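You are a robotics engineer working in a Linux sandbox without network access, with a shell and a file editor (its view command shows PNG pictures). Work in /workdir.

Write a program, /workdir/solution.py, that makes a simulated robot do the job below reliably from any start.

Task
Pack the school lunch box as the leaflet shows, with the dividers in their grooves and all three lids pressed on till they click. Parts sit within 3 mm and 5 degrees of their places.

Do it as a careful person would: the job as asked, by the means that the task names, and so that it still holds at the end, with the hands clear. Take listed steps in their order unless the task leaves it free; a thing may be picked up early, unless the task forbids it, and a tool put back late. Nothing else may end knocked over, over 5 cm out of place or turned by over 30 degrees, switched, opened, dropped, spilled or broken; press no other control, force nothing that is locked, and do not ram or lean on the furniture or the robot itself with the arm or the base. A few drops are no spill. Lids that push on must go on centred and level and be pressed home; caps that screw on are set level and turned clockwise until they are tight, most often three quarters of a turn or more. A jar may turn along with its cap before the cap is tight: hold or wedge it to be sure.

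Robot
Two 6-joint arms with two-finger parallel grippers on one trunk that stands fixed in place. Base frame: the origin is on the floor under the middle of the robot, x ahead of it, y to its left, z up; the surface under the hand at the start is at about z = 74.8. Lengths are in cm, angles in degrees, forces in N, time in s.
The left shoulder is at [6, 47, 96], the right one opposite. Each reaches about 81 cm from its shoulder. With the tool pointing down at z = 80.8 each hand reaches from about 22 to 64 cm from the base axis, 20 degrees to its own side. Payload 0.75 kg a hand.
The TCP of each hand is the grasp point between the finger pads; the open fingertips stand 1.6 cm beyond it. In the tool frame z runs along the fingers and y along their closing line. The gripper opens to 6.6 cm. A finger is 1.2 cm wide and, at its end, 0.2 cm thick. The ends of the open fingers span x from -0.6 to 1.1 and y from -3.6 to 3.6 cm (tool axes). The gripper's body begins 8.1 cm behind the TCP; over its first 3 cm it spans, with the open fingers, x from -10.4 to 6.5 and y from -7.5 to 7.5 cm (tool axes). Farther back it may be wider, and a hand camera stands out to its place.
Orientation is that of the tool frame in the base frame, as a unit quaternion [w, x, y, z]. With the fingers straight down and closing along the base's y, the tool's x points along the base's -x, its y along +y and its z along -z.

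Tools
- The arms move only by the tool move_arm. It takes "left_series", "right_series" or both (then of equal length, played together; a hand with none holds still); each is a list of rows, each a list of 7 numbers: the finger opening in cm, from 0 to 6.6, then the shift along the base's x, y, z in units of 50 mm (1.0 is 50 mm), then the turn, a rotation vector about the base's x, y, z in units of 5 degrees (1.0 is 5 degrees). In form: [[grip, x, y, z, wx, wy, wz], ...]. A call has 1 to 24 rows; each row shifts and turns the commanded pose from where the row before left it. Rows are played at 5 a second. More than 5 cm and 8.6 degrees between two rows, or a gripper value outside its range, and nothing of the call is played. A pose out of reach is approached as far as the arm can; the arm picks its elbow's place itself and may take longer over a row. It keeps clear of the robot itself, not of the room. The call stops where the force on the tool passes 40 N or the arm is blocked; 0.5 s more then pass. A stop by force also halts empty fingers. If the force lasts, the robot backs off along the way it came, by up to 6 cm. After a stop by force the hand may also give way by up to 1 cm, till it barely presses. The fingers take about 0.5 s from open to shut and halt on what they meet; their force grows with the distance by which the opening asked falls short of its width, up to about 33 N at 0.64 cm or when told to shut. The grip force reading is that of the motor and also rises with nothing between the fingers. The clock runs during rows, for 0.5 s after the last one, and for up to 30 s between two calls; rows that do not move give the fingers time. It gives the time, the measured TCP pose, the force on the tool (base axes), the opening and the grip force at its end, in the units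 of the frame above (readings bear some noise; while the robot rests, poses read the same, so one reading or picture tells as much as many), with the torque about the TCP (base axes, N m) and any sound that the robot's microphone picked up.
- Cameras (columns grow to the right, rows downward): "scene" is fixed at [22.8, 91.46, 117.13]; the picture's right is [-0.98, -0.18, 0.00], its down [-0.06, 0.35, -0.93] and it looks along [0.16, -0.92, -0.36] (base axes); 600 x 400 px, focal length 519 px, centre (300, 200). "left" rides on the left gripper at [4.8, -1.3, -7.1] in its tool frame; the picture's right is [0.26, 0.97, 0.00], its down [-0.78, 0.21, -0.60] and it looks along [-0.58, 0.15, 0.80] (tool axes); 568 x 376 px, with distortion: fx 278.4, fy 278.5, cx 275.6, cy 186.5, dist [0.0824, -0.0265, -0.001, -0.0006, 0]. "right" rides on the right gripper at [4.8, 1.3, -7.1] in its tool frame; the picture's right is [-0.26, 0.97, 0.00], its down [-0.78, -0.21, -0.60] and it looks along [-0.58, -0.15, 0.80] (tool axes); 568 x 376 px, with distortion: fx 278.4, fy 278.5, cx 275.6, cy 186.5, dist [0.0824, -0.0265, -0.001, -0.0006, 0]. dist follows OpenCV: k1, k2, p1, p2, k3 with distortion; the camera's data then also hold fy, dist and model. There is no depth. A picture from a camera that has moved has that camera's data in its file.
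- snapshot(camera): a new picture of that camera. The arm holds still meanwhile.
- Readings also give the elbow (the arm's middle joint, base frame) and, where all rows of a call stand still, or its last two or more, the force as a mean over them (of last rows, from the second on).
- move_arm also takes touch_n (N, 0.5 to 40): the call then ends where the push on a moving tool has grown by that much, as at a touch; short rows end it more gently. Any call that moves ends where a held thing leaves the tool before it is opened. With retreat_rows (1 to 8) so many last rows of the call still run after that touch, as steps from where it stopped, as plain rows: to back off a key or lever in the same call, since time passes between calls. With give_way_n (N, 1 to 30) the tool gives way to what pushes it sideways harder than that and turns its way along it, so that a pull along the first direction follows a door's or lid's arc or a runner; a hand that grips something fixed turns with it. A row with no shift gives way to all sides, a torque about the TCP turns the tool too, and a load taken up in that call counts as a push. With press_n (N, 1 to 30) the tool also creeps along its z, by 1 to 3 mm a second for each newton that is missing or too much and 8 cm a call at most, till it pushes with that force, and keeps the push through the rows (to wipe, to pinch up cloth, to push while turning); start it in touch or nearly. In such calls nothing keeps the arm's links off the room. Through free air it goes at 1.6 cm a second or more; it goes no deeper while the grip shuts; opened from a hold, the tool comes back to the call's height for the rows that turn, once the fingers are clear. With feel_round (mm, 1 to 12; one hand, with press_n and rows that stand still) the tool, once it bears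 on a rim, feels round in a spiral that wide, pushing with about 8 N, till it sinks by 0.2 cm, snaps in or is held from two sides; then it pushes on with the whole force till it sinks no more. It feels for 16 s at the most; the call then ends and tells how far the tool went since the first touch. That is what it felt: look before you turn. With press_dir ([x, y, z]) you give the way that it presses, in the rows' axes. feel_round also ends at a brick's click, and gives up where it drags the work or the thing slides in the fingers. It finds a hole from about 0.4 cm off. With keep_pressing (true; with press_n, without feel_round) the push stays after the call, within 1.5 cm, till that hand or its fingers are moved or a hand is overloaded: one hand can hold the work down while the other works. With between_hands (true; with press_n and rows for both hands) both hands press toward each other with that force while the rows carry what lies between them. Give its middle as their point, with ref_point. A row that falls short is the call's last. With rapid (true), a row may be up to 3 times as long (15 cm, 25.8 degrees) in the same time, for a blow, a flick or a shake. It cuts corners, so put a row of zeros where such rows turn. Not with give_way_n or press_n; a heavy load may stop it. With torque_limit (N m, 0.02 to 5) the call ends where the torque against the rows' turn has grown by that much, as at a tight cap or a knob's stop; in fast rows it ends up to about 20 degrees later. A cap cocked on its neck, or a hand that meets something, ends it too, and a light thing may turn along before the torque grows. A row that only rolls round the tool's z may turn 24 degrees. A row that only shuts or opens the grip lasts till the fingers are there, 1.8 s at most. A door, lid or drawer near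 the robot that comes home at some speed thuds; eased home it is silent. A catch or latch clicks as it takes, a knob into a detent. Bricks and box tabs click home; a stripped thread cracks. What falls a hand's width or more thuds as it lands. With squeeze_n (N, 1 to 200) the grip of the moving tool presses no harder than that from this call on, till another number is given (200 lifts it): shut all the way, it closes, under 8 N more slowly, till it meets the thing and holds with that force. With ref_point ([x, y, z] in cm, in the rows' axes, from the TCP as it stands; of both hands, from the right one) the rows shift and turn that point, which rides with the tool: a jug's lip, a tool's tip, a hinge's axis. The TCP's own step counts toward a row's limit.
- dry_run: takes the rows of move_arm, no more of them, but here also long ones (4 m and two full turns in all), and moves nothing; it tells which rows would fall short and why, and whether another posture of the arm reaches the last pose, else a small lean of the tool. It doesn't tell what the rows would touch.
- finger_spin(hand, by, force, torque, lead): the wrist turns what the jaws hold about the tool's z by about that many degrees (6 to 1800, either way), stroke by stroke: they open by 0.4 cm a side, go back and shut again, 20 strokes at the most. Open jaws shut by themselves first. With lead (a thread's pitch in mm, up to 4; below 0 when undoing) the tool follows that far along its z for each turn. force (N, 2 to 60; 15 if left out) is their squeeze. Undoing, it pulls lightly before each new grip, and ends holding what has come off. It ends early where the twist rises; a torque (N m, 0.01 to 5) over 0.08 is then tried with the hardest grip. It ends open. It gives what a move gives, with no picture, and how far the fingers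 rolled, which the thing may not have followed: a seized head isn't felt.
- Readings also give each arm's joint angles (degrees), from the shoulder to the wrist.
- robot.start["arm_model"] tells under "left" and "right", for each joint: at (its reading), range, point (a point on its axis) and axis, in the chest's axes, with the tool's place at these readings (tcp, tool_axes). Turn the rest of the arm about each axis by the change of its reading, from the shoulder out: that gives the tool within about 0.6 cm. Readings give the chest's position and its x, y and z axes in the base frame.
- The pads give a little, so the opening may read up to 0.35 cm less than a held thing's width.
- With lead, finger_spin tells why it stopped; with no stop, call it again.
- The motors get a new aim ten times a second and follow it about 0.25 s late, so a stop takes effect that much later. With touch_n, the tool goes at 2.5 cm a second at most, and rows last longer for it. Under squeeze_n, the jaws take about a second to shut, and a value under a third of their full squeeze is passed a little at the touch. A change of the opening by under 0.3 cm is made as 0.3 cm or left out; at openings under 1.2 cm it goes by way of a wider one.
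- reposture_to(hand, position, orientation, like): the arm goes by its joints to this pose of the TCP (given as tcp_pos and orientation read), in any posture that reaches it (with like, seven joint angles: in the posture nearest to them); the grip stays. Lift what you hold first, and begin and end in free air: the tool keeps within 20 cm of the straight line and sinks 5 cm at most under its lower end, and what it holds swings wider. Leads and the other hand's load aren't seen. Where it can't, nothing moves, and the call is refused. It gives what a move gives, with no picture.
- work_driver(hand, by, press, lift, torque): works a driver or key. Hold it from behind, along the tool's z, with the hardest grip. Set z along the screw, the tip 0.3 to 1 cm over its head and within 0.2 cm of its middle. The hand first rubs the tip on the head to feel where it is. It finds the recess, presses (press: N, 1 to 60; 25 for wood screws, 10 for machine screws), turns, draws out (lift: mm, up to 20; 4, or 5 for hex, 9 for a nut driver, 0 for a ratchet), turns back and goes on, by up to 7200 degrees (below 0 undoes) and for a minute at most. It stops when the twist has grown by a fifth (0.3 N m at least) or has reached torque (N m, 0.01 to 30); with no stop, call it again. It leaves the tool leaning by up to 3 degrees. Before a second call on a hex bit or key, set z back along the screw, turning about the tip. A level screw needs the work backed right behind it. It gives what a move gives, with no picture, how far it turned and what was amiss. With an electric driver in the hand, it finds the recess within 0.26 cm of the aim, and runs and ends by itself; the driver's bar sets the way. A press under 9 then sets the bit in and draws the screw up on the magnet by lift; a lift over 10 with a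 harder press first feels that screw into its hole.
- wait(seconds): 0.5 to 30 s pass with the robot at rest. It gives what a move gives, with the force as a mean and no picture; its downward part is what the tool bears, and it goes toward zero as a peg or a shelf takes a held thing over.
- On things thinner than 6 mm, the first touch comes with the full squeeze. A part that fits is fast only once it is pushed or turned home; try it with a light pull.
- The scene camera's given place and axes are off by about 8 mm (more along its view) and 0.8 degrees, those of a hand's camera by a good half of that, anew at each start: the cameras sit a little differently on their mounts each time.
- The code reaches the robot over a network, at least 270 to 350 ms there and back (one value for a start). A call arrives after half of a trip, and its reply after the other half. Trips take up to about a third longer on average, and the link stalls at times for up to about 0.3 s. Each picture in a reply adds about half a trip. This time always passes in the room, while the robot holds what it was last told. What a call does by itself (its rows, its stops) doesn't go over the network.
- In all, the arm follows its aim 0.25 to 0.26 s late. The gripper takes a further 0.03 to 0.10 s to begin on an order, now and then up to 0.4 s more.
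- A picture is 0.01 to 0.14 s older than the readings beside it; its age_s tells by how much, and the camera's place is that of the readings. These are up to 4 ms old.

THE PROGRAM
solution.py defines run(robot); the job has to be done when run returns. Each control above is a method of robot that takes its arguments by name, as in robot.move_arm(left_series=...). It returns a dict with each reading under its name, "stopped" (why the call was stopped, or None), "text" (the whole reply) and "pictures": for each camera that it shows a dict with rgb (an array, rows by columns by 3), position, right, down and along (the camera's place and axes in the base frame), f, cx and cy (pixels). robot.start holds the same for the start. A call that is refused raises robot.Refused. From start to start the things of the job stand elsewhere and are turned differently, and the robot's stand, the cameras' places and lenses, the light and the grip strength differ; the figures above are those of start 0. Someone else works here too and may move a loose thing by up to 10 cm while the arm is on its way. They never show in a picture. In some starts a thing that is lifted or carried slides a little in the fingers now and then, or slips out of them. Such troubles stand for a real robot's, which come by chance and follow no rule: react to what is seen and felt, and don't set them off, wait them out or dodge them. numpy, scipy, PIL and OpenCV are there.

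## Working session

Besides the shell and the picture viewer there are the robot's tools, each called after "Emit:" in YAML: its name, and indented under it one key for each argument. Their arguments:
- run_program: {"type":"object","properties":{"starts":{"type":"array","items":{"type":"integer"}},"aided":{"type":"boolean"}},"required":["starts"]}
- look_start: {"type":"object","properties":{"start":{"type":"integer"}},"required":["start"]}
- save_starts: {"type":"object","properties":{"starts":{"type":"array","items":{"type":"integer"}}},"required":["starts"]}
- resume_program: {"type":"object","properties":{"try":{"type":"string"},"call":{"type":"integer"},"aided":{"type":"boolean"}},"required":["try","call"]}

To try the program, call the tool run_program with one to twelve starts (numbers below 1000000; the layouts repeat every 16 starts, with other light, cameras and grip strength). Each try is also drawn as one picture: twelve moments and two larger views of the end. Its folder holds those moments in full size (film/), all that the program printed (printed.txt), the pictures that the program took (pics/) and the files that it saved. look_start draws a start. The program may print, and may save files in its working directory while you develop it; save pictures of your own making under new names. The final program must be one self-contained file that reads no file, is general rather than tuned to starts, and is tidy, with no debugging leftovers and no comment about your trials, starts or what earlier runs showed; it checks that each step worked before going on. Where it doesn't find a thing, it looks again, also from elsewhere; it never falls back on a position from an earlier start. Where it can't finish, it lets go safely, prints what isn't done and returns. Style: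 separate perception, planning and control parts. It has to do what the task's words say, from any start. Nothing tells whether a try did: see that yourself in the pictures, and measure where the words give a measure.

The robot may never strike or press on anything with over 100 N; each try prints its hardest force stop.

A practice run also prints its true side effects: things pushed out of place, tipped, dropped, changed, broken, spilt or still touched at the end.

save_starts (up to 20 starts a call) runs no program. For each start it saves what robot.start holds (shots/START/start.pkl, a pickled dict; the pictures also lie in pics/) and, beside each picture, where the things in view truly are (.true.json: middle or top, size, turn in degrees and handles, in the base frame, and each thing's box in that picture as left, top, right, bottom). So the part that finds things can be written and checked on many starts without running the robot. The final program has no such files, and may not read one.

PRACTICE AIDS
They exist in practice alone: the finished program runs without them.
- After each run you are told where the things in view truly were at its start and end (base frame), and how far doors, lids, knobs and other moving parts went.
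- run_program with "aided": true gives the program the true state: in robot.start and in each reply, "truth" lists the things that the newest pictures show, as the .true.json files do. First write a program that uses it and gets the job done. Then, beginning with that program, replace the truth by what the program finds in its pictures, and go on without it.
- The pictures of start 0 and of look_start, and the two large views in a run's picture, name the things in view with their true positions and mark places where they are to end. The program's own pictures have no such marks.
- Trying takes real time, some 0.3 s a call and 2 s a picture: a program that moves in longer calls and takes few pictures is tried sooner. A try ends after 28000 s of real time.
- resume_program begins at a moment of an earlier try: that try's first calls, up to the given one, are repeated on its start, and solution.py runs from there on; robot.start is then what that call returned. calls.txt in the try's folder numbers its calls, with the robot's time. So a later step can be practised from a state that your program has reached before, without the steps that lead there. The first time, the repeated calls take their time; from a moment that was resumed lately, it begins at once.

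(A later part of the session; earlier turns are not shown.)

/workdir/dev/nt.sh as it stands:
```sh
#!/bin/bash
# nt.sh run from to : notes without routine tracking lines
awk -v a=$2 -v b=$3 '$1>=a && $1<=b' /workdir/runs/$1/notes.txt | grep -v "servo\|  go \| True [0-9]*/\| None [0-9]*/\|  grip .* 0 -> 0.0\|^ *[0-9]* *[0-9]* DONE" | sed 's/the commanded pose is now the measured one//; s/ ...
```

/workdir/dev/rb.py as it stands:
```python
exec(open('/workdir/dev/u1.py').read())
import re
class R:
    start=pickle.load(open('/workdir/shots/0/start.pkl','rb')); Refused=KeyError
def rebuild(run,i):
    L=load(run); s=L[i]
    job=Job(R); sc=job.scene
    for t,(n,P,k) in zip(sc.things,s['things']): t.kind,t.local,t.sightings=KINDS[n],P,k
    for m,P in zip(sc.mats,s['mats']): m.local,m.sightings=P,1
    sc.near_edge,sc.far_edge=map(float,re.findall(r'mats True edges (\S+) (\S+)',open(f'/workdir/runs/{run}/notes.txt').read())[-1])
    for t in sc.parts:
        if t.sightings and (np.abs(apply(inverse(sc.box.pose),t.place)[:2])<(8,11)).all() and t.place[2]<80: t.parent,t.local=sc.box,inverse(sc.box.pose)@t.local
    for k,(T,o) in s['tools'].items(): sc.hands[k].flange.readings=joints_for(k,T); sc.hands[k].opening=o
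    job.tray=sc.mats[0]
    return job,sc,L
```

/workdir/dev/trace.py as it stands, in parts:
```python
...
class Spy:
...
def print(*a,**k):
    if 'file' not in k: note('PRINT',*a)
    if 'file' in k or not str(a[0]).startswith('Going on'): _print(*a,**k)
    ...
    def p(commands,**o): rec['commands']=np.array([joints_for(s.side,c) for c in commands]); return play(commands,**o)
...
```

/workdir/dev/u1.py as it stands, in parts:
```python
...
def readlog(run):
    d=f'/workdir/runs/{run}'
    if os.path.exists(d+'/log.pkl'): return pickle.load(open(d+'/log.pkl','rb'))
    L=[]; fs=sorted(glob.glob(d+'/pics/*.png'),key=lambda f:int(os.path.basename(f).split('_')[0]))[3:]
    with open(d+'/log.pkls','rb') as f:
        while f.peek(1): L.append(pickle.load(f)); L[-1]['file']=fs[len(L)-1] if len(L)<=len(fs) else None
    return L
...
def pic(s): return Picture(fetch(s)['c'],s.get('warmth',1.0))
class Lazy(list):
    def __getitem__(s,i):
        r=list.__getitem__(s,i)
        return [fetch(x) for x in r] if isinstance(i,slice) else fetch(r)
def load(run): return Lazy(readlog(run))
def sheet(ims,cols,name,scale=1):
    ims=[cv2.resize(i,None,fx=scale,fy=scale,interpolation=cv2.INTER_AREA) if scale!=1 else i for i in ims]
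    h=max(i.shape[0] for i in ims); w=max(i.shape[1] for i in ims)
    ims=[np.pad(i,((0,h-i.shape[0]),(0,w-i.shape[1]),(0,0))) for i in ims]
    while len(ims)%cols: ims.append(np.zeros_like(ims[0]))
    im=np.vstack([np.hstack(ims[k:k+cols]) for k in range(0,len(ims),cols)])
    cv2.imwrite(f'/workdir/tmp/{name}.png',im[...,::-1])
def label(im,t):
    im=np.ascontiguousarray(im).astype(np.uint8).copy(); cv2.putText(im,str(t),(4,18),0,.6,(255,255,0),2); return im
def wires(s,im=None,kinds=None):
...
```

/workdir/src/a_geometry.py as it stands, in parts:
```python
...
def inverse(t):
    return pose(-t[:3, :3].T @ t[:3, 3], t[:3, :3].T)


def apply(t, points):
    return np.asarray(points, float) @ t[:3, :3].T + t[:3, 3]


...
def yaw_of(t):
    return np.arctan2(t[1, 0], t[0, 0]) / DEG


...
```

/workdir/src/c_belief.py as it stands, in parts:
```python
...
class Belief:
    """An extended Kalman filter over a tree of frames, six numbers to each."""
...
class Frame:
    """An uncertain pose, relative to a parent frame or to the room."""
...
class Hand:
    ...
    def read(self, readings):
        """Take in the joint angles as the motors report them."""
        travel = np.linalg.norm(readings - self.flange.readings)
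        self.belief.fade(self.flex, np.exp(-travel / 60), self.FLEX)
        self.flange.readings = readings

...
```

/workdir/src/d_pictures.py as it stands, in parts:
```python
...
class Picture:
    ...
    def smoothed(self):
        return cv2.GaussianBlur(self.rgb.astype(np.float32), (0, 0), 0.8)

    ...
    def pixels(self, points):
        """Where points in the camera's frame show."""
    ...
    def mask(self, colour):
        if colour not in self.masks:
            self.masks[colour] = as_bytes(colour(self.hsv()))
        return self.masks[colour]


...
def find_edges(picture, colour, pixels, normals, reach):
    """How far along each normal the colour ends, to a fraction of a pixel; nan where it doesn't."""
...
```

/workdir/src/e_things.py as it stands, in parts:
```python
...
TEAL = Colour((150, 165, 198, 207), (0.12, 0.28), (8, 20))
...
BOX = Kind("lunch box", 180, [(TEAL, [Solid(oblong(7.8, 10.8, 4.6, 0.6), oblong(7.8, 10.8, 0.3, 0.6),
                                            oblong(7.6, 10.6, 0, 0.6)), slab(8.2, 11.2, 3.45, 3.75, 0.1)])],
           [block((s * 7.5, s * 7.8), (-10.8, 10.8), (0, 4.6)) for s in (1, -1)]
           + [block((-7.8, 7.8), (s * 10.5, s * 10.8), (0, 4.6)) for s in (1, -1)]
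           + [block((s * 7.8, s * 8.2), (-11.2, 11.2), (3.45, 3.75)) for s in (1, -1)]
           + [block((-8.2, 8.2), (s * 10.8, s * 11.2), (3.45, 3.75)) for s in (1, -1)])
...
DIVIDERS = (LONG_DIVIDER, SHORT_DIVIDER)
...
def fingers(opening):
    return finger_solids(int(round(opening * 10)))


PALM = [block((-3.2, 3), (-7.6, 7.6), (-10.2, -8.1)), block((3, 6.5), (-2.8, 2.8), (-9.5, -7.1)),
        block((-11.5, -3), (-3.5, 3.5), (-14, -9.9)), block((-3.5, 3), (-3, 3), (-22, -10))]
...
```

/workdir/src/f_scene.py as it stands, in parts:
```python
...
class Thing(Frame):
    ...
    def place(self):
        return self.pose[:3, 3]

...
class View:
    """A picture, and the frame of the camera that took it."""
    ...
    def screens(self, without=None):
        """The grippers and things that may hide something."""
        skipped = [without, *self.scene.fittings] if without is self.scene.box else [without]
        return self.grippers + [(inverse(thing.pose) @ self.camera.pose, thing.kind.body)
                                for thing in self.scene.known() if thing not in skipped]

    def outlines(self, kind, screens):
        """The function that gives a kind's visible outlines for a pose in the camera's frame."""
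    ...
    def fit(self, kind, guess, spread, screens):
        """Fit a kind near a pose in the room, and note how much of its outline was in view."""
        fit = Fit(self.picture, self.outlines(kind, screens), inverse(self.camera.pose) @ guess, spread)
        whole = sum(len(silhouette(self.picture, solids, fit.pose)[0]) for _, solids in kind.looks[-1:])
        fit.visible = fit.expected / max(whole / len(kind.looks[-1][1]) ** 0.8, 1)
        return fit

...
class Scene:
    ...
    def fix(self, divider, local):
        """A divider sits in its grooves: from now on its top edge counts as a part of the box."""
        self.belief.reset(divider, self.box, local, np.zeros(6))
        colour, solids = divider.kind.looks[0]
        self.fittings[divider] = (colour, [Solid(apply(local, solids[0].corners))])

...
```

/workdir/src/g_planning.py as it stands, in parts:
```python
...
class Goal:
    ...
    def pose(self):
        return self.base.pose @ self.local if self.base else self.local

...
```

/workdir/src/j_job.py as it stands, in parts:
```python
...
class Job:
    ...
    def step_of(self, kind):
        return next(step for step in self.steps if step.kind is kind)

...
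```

```bash
cd /workdir && bash dev/nt.sh 020_start106 490 545 170; grep -E "^ *(13[5-9]|140) " runs/020_start99/notes.txt | cut -c1-170; python3 - <<'EOF'
import sys; sys.argv=['x']
exec(open('/workdir/dev/u1.py').read())
L=load('020_start99'); ims=[]
for i in range(len(L)):
    s=list.__getitem__(L,i)
    if 136<=s['call']<=140: ims.append(label(wires(L[i],kinds=['short divider']),f"#{i} c{s['call']}")); print(i,s['truth']['short divider'][-1]['centre'],[P[:3,3].round(2) for n,P,k in s['things'] if n=='short divider'])
sheet(ims,2,'a')
EOF
```

```text
 490 1654 INSPECT closed purple pot true [3.83 7.23 2.9 ] foot 0.4 y123 t0 est [3.76 7.19 3.17] y-45.1 t0.2
 490 1654 take yellow pot lid <right c2.4 at[-0.19 0. ] y0 l30 t-30,120>
 498 1676 grip right 0 -> 5.54 33.3
 499 1678 set_down right goal[0. 0. 4.47] 1.3
 510 1715 LETGO yellow pot lid fall 0.00 true [-3.69 6.37 5.9 ] foot 5.2 y0 t2 est [-3.77 7.16 5.93] y59.7 t0.8
 517 1740 INSPECT yellow pot lid true [-3.69 6.27 5.6 ] foot 4.5 y1 t11 est [-3.75 6.31 5.49] y59.3 t1.6
 517 1740 take yellow pot lid <left c0.4 at[0.14 0. ] y0 l15 t-120,0>
 527 1768 grip left 0 -> 5.57 33.1
 528 1770 set_down left goal[0. 0. 4.47] 1.3
 536 1795 LETGO yellow pot lid fall 0.00 true [-3.78 7.17 5.6 ] foot 4.9 y0 t1 est [-3.87 7.18 5.53] y-59.7 t1.1
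 542 1813 INSPECT yellow pot lid true [-3.77 7.27 5.5 ] foot 4.9 y0 t0 est [-3.89 7.2 5.48] y-59.7 t1.0
 542 1813 press yellow pot lid [10,15,20,26]
 135   518 INSPECT short divider true [-0.02  7.1   2.4 ] foot 0.4 y0 t0 est [0.12 7.19 2.38] y-89.2 t0.2
 135   518 DONE short divider true [-0.02  7.1   2.4 ] foot 0.4 y0 t0 est [0.   7.12 2.38] y90.0 t0.0
 135   518 take short divider <left c5.0 at[-0.39  0.  ] y0 l45 t180,180>
 139   531    go left err [ 0.3  -0.05  0.03] [2.9, 0.7, -2.7]
 140   533    #72 l short divider None 35/65 v0.52 
 140   533 !! take Trouble("the short divider isn't where it should be")
 140   533 PRINT Going on after a mishap: the short divider isn't where it should be.
 140   533 look_for [short divider] [38.63 24.51 75.99]
71 [37.9, 24.8, 78.0] [array([38.67, 24.5 , 75.99]), array([37.84,  7.25, 75.17])]
72 [37.9, 24.8, 78.0] [array([38.65, 24.52, 75.99]), array([37.85,  7.25, 75.17])]
```

```bash
cd /workdir && grep -E "^ *(49[6-9]|50[0-9]|51[0-1]) " runs/020_start106/notes.txt | cut -c1-170 | sed 's/  */ /g'
```

```text
 498 1676 grip right 0 -> 5.54 33.3
 499 1678 #264 r yellow pot lid True 114/116 v0.90 true [ 11.23 -44.3 3.7 ] foot 3.1 y-90 t0 est [ 11.58 -44.15 3.67] y-30.5 t0.2
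 499 1678 set_down right goal[0. 0. 4.47] 1.3
 503 1693 #265 r yellow pot lid True 115/116 v0.90 true [-3.58 6.86 8.6 ] foot 8.0 y0 t0 est [-3.82 6.79 8.62] y59.9 t0.8
 503 1693 #266 l yellow pot lid True 31/37 v0.80 true [-3.58 6.86 8.6 ] foot 8.0 y0 t0 est [-3.81 6.79 8.6 ] y59.9 t0.8
 504 1697 go right err [ 0.37 -0.08 0.07] [0.8, 0.7, -2.4]
 504 1697 #267 r yellow pot lid True 112/116 v0.90 true [-3.28 6.96 6.8 ] foot 6.2 y1 t0 est [-3.51 6.92 6.84] y60.0 t0.5
 504 1697 #268 l yellow pot lid True 35/37 v0.79 true [-3.28 6.96 6.8 ] foot 6.2 y1 t0 est [-3.49 6.93 6.83] y60.0 t0.5
 505 1700 #269 r yellow pot lid True 109/116 v0.90 true [-3.58 7.06 6.8 ] foot 6.2 y1 t1 est [-3.7 7.01 6.82] y60.1 t0.6
 505 1700 #270 l yellow pot lid True 35/37 v0.79 true [-3.58 7.06 6.8 ] foot 6.2 y1 t1 est [-3.67 7.87 6.81] y59.8 t0.6
 506 1704 #271 r yellow pot lid True 97/116 v0.90 true [-3.69 6.17 6.8 ] foot 6.2 y1 t1 est [-3.75 6.09 6.84] y60.3 t0.7
 506 1704 #272 l yellow pot lid True 28/35 v0.78 true [-3.69 6.17 6.8 ] foot 6.2 y1 t1 est [-3.75 7.01 6.84] y60.2 t0.6
 506 1704 servo [-0.01 -0.13 0.06 -0.34 -0.19 0.17]
 507 1709 go right err [0.11 0.19 0.48] [1.9, 2.6, -1.2]
 508 1711 go right err [0.14 0.11 0.45] [5.6, 8.2, 1.5]
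 509 1713 go right err [0.09 0.15 0.45] [4.1, 6.3, -1.4]
 510 1715 go right err [0.09 0.14 0.43] [0.7, 2.7, -0.7]
 510 1715 LETGO yellow pot lid fall 0.00 true [-3.69 6.37 5.9 ] foot 5.2 y0 t2 est [-3.77 7.16 5.93] y59.7 t0.8
```

View /workdir/tmp/a.png

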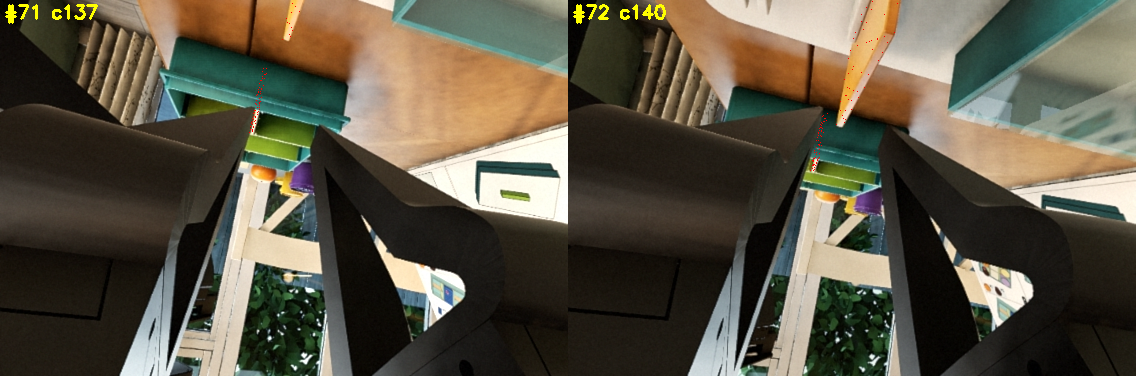

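```bash
cd /workdir && python3 - <<'EOF'
import sys; sys.argv=['x']
exec(open('/workdir/dev/u1.py').read())
L=load('020_start106'); ims=[]
for i in (269,270,271,272):
    s=L[i]; n=list.__getitem__(L,i+1); s2=dict(s); s2['things']=n['things']
    print(i,s['things'][0][1][:3,3].round(2),'->',n['things'][0][1][:3,3].round(2),round(yaw_of(n['things'][0][1]),1),s['truth']['teal lunch box'][0]['centre'])
    if i in (270,272): ims+= [label(s['c']['rgb'],i),label(wires(s2,kinds=['lunch box']),'after')]
sheet(ims,2,'a',1.2)
EOF
```

```text
269 [42.23 -1.72 74.88] -> [42.23 -1.72 74.88] 1.0 [41.9, -1.9, 77.1]
270 [42.23 -1.72 74.88] -> [42.26 -2.55 74.87] 1.3 [41.9, -1.9, 77.1]
271 [42.26 -2.55 74.87] -> [42.21 -1.72 74.88] 1.1 [41.9, -1.9, 77.1]
272 [42.21 -1.72 74.88] -> [42.25 -2.61 74.85] 1.2 [41.9, -1.9, 77.1]
```

View /workdir/tmp/a.png

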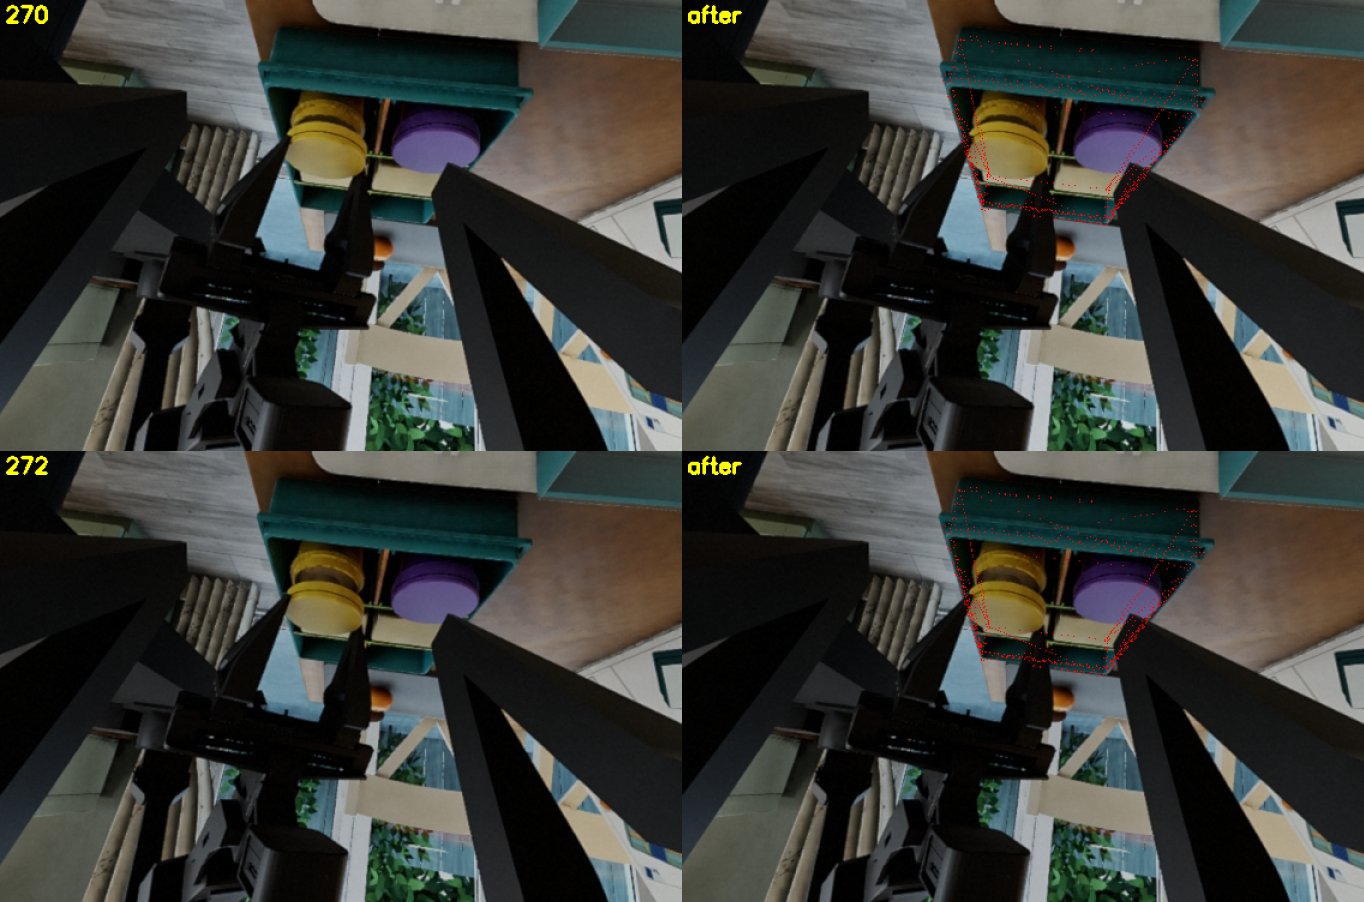

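```bash
cd /workdir && cat > dev/x5.py <<'EOF'
exec(open('/workdir/dev/rb.py').read())
run=sys.argv[1]; ims=[]
for i in map(int,sys.argv[2:]):
    job,sc,L=rebuild(run,i); s=L[i]; p=pic(s)
    for t in sc.parts:
        if t.kind in DIVIDERS and t.parent: sc.fix(t,t.local)
    cam=Frame(Belief(),None,s['cam'],np.zeros(6)); v=View(sc,p,cam)
    v.grippers=[(inverse(T)@s['cam'],fingers(o)+PALM*(k!=s['side'])) for k,(T,o) in s['tools'].items()]
    for sp in ([.1,.1,.1,.4,.4,.4],np.hypot([.1,.1,.1,.4,.4,.4],sc.FLAT)):
        f=v.fit(BOX,sc.box.pose,np.diag(sp)**2,v.screens(sc.box))
        print(i,f.matched,f.expected,step_of(inverse(sc.box.pose)@cam.pose@f.pose).round(2))
        im=cv2.resize((255*(p.rgb/255)**.55).astype(np.uint8),None,fx=2.5,fy=2.5)
        for colour,pts,px,nm in v.outlines(BOX,v.screens(sc.box))(f.pose):
            e=find_edges(p,colour,px,nm,3)
            for x,d in zip(px,e): cv2.circle(im,tuple(((x+.5)*2.5).astype(int).tolist()),2,(0,255,0) if abs(d)<1.5 else (255,0,0),-1)
        c=(p.pixels(apply(f.pose,np.array([[0,0,2.]])))[0]*2.5).astype(int); im=np.pad(im,((300,300),(350,350),(0,0)))
        ims.append(im[c[1]:c[1]+600,c[0]:c[0]+700])
sheet(ims,2,'a')
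EOF
python3 dev/x5.py 020_start106 268 270
```

```text
268 110 169 [ 0.02 -0.02 -0.05 -0.02 -0.24  0.13]
268 136 176 [ 0.03 -0.89 -0.08 -0.02  0.05  0.32]
270 108 169 [ 0.01 -0.03 -0.02  0.01 -0.14  0.15]
270 127 168 [ 0.01 -0.82 -0.03 -0.03  0.03  0.3 ]
```

View /workdir/tmp/a.png

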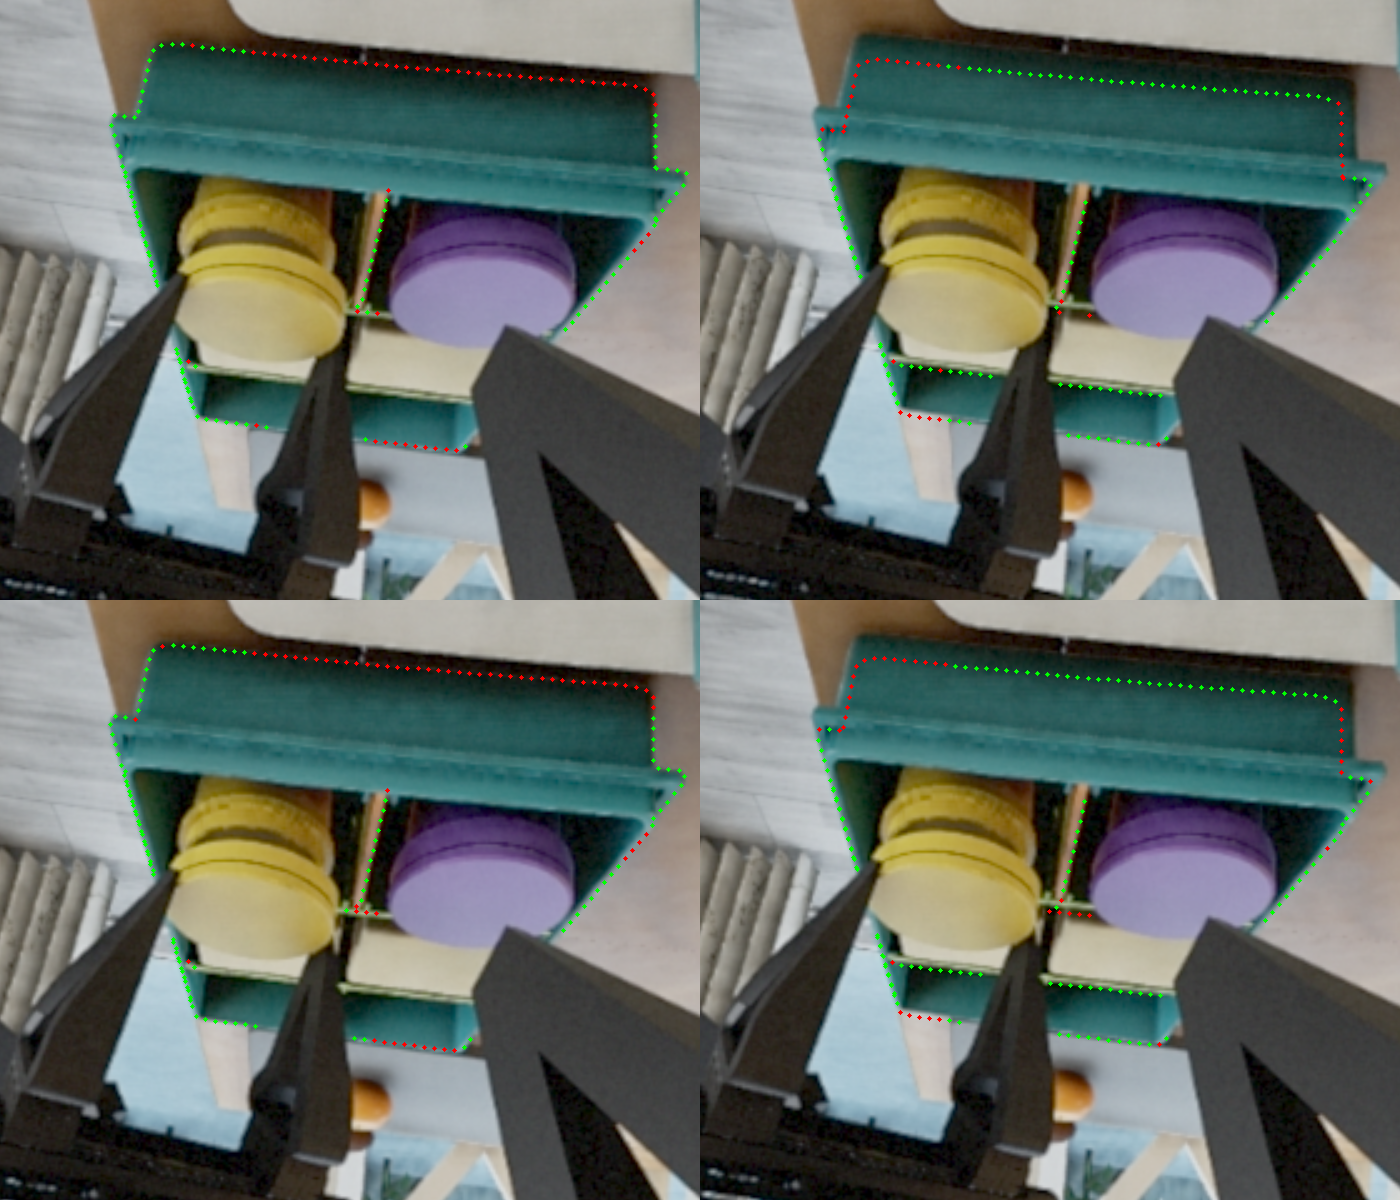

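```bash
cd /workdir && cat > dev/x6.py <<'EOF'
exec(open('/workdir/dev/rb.py').read())
run='020_start106'; i=270
job,sc,L=rebuild(run,i); s=L[i]; p=pic(s)
for x in (300,350,400): print(x,[tuple(p.smoothed()[y,x].astype(int).tolist()) for y in range(24+(x-230)//11,46+(x-230)//11,2)],p.mask(TEAL)[24+(x-230)//11:46+(x-230)//11:2,x])
# jumps of the box estimate that the truth doesn't bear out
for d in sorted(glob.glob('/workdir/runs/019*')+glob.glob('/workdir/runs/020*')):
    L=readlog(d[14:]); out=[]
    for i in range(12,len(L)-1):
        a,b=L[i],L[i+1]
        if a['call']<b['call']-12: continue
        j=np.linalg.norm((b['things'][0][1]-a['things'][0][1])[:2,3])
        t=[np.array(x['truth']['teal lunch box'][0]['centre'][:2]) for x in (L[i-3],a,b)]
        e=[np.linalg.norm(x['things'][0][1][:2,3]-t[1]-(L[i-3]['things'][0][1][:2,3]-t[0])) for x in (a,b)]
        if j>.4 and e[1]>e[0]+.3 and np.linalg.norm(t[2]-t[1])<.2: out.append(f"#{i}{a['side'][0]} {j:.1f}")
    print(d[14:],out)
EOF
python3 dev/x6.py
```

```text
300 [(2, 5, 4), (1, 7, 5), (2, 11, 8), (2, 14, 11), (4, 20, 17), (7, 27, 25), (8, 31, 29), (7, 31, 29), (8, 34, 32), (9, 36, 35), (9, 39, 38)] [  0   0  39 120 255 255 255 255 255 255 255]
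350 [(4, 5, 3), (2, 6, 5), (3, 9, 7), (1, 11, 9), (2, 15, 12), (4, 20, 19), (6, 27, 26), (8, 35, 33), (8, 38, 37), (10, 41, 39), (9, 40, 39)] [  0   0  29  80 158 255 255 255 255 255 255]
400 [(3, 3, 2), (1, 5, 3), (2, 9, 6), (3, 12, 10), (4, 16, 14), (4, 20, 18), (6, 26, 25), (6, 29, 28), (7, 32, 31), (8, 35, 34), (8, 34, 33)] [  0   0  16  98 188 255 255 255 255 255 255]
019_start60 ['#313l 1.4', '#317r 1.3']
019_start67 []
019_start72 ['#23l 1.1', '#89l 0.9', '#195l 0.5', '#317r 1.0']
019_start74 []
019_start75 []
019_start76 ['#152r 0.5']
019_start77 []
019_start83 ['#225l 0.6']
019_start88 ['#84l 1.0']
019_start95 []
020_start101 []
020_start104 ['#78l 0.6', '#130r 0.9']
020_start106 ['#168l 0.8', '#182l 0.7', '#188l 0.7', '#190l 0.7', '#192l 1.0', '#270l 0.8', '#272l 0.9', '#274l 0.8', '#337l 1.0', '#341r 1.0']
020_start107 []
020_start108 ['#21r 0.9', '#33r 0.6']
020_start111 ['#24l 0.5', '#33l 0.9', '#186l 0.7', '#281l 1.5', '#285r 1.4']
020_start115 []
020_start120 []
020_start97 ['#225l 0.5']
020_start99 []
```

```bash
cd /workdir && cat > dev/x7.py <<'EOF'
exec(open('/workdir/dev/rb.py').read())
ims=[]
for a in sys.argv[1:]:
    run,i=a.split(':'); run=run[:3]+'_start'+run[4:]; i=int(i)
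    job,sc,L=rebuild(run,i); s=L[i]; p=pic(s)
    for t in sc.parts:
        if t.kind in DIVIDERS and t.parent and t.local[2,3]<.5: sc.fix(t,t.local)
    cam=Frame(Belief(),None,s['cam'],np.zeros(6)); v=View(sc,p,cam)
    v.grippers=[(inverse(T)@s['cam'],fingers(o)+PALM*(k!=s['side'])) for k,(T,o) in s['tools'].items()]
    o=[]
    for sp in ([.12,.12,.12,.4,.4,.4],np.hypot([.1,.1,.1,.4,.4,.4],sc.FLAT)):
        f=v.fit(BOX,sc.box.pose,np.diag(sp)**2,v.screens(sc.box))
        o.append(f"{f.matched}/{f.expected} v{f.visible:.2f} {step_of(inverse(sc.box.pose)@cam.pose@f.pose)[[0,1,5]].round(1)}")
    n=list.__getitem__(L,i+1)['things'][0][1]
    print(a,*o,'actual',step_of(inverse(sc.box.pose)@n)[[0,1,5]].round(1),'err before',(sc.box.place[:2]-s['truth']['teal lunch box'][0]['centre'][:2]).round(1))
    im=cv2.resize((255*(p.rgb/255)**.65).astype(np.uint8),None,fx=1.5,fy=1.5)
    for colour,pts,px,nm in v.outlines(BOX,v.screens(sc.box))(f.pose):
        e=find_edges(p,colour,px,nm,3)
        for x,d in zip(px,e): cv2.circle(im,tuple(((x+.5)*1.5).astype(int).tolist()),1,(0,255,0) if abs(d)<1.5 else (255,0,0),-1)
    c=np.clip((p.pixels(apply(f.pose,np.array([[0,0,2.]])))[0]*1.5).astype(int)-(230,165),0,(852-460,564-330))
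    ims.append(label(im[c[1]:c[1]+330,c[0]:c[0]+460],a))
sheet(ims,4,'a')
EOF
python3 dev/x7.py 019_60:313 019_72:23 019_72:89 019_72:195 019_76:152 019_83:225 019_88:84 020_104:78 020_104:130 020_108:21 020_108:33 020_111:33 020_111:186 020_111:281 020_97:225 020_106:337
```

```text
019_60:313 5/38 v0.24 [-0.  0. -0.] 28/34 v0.22 [-0.1 -1.3  0. ] actual [-0.1 -1.4  0. ] err before [0.5 0.4]
019_72:23 39/72 v0.65 [ 0.1 -0.  -0.2] 55/68 v0.62 [ 0.7 -1.   1.9] actual [ 0.6 -0.9  1.9] err before [ 0.3 -0. ]
019_72:89 49/94 v0.70 [ 0. -0. -0.] 70/88 v0.68 [-0.2 -1.   1. ] actual [ 0.3 -0.8  3.9] err before [ 0.1 -0.1]
019_72:195 118/176 v1.19 [-0.  -0.3  0. ] 126/168 v1.15 [ 0.2 -0.4  1.3] actual [ 0.2 -0.5  1.4] err before [ 0.1 -0. ]
019_76:152 50/74 v0.12 [-0.   0.1  0.1] 72/72 v0.12 [0.2 0.4 0.6] actual [0.2 0.4 0.5] err before [0.4 0.3]
019_83:225 86/151 v0.92 [ 0.  -0.  -0.2] 115/155 v0.97 [ 0.2 -0.6  0.8] actual [ 0.1 -0.6  0.8] err before [ 0.6 -0.2]
019_88:84 18/53 v0.36 [-0. -0.  0.] 36/46 v0.33 [-0.2 -0.8  1.6] actual [-0.2 -0.9  1.6] err before [0.1 0.1]
020_104:78 65/99 v0.72 [-0.  -0.1 -0.1] 81/97 v0.72 [-0.1 -0.6  0.8] actual [-0.  -0.6  0.7] err before [0.1 0.1]
020_104:130 33/61 v0.07 [0.  0.1 0.1] 55/55 v0.06 [0.1 0.9 0.2] actual [0.  0.9 0.2] err before [ 0.  -0.1]
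020_108:21 52/84 v0.67 [-0.1  0.  -0. ] 72/86 v0.68 [-0.5 -0.6 -0.2] actual [-0.5 -0.7 -0.5] err before [0.9 1. ]
020_108:33 112/142 v0.72 [-0.1 -0.4  0. ] 123/143 v0.72 [-0.4 -0.4 -0.2] actual [-0.4 -0.5 -0.2] err before [0.7 0.5]
020_111:33 16/49 v0.39 [-0.   0.   0.1] 31/51 v0.40 [-1.   0.1  1. ] actual [-0.9  0.1  1. ] err before [ 0.5 -0.2]
020_111:186 42/93 v0.74 [ 0.  -0.1  0. ] 56/97 v0.77 [-0.3 -0.6 -1.9] actual [-0.2 -0.6 -1.5] err before [ 0.4 -0.2]
020_111:281 5/34 v0.21 [ 0.  -0.1  0.1] 28/34 v0.22 [ 0.  -1.1 -2.1] actual [-0.1 -1.5 -1.6] err before [ 0.4 -0.2]
020_97:225 179/197 v0.58 [ 0.  -0.5 -0.1] 180/196 v0.58 [ 0.  -0.5 -0.1] actual [ 0.  -0.5 -0.1] err before [0.6 0.3]
020_106:337 10/41 v0.23 [ 0. -0.  0.] 35/41 v0.24 [-0.1 -0.8  0.6] actual [-0.2 -0.9  0.8] err before [0.3 0.2]
```

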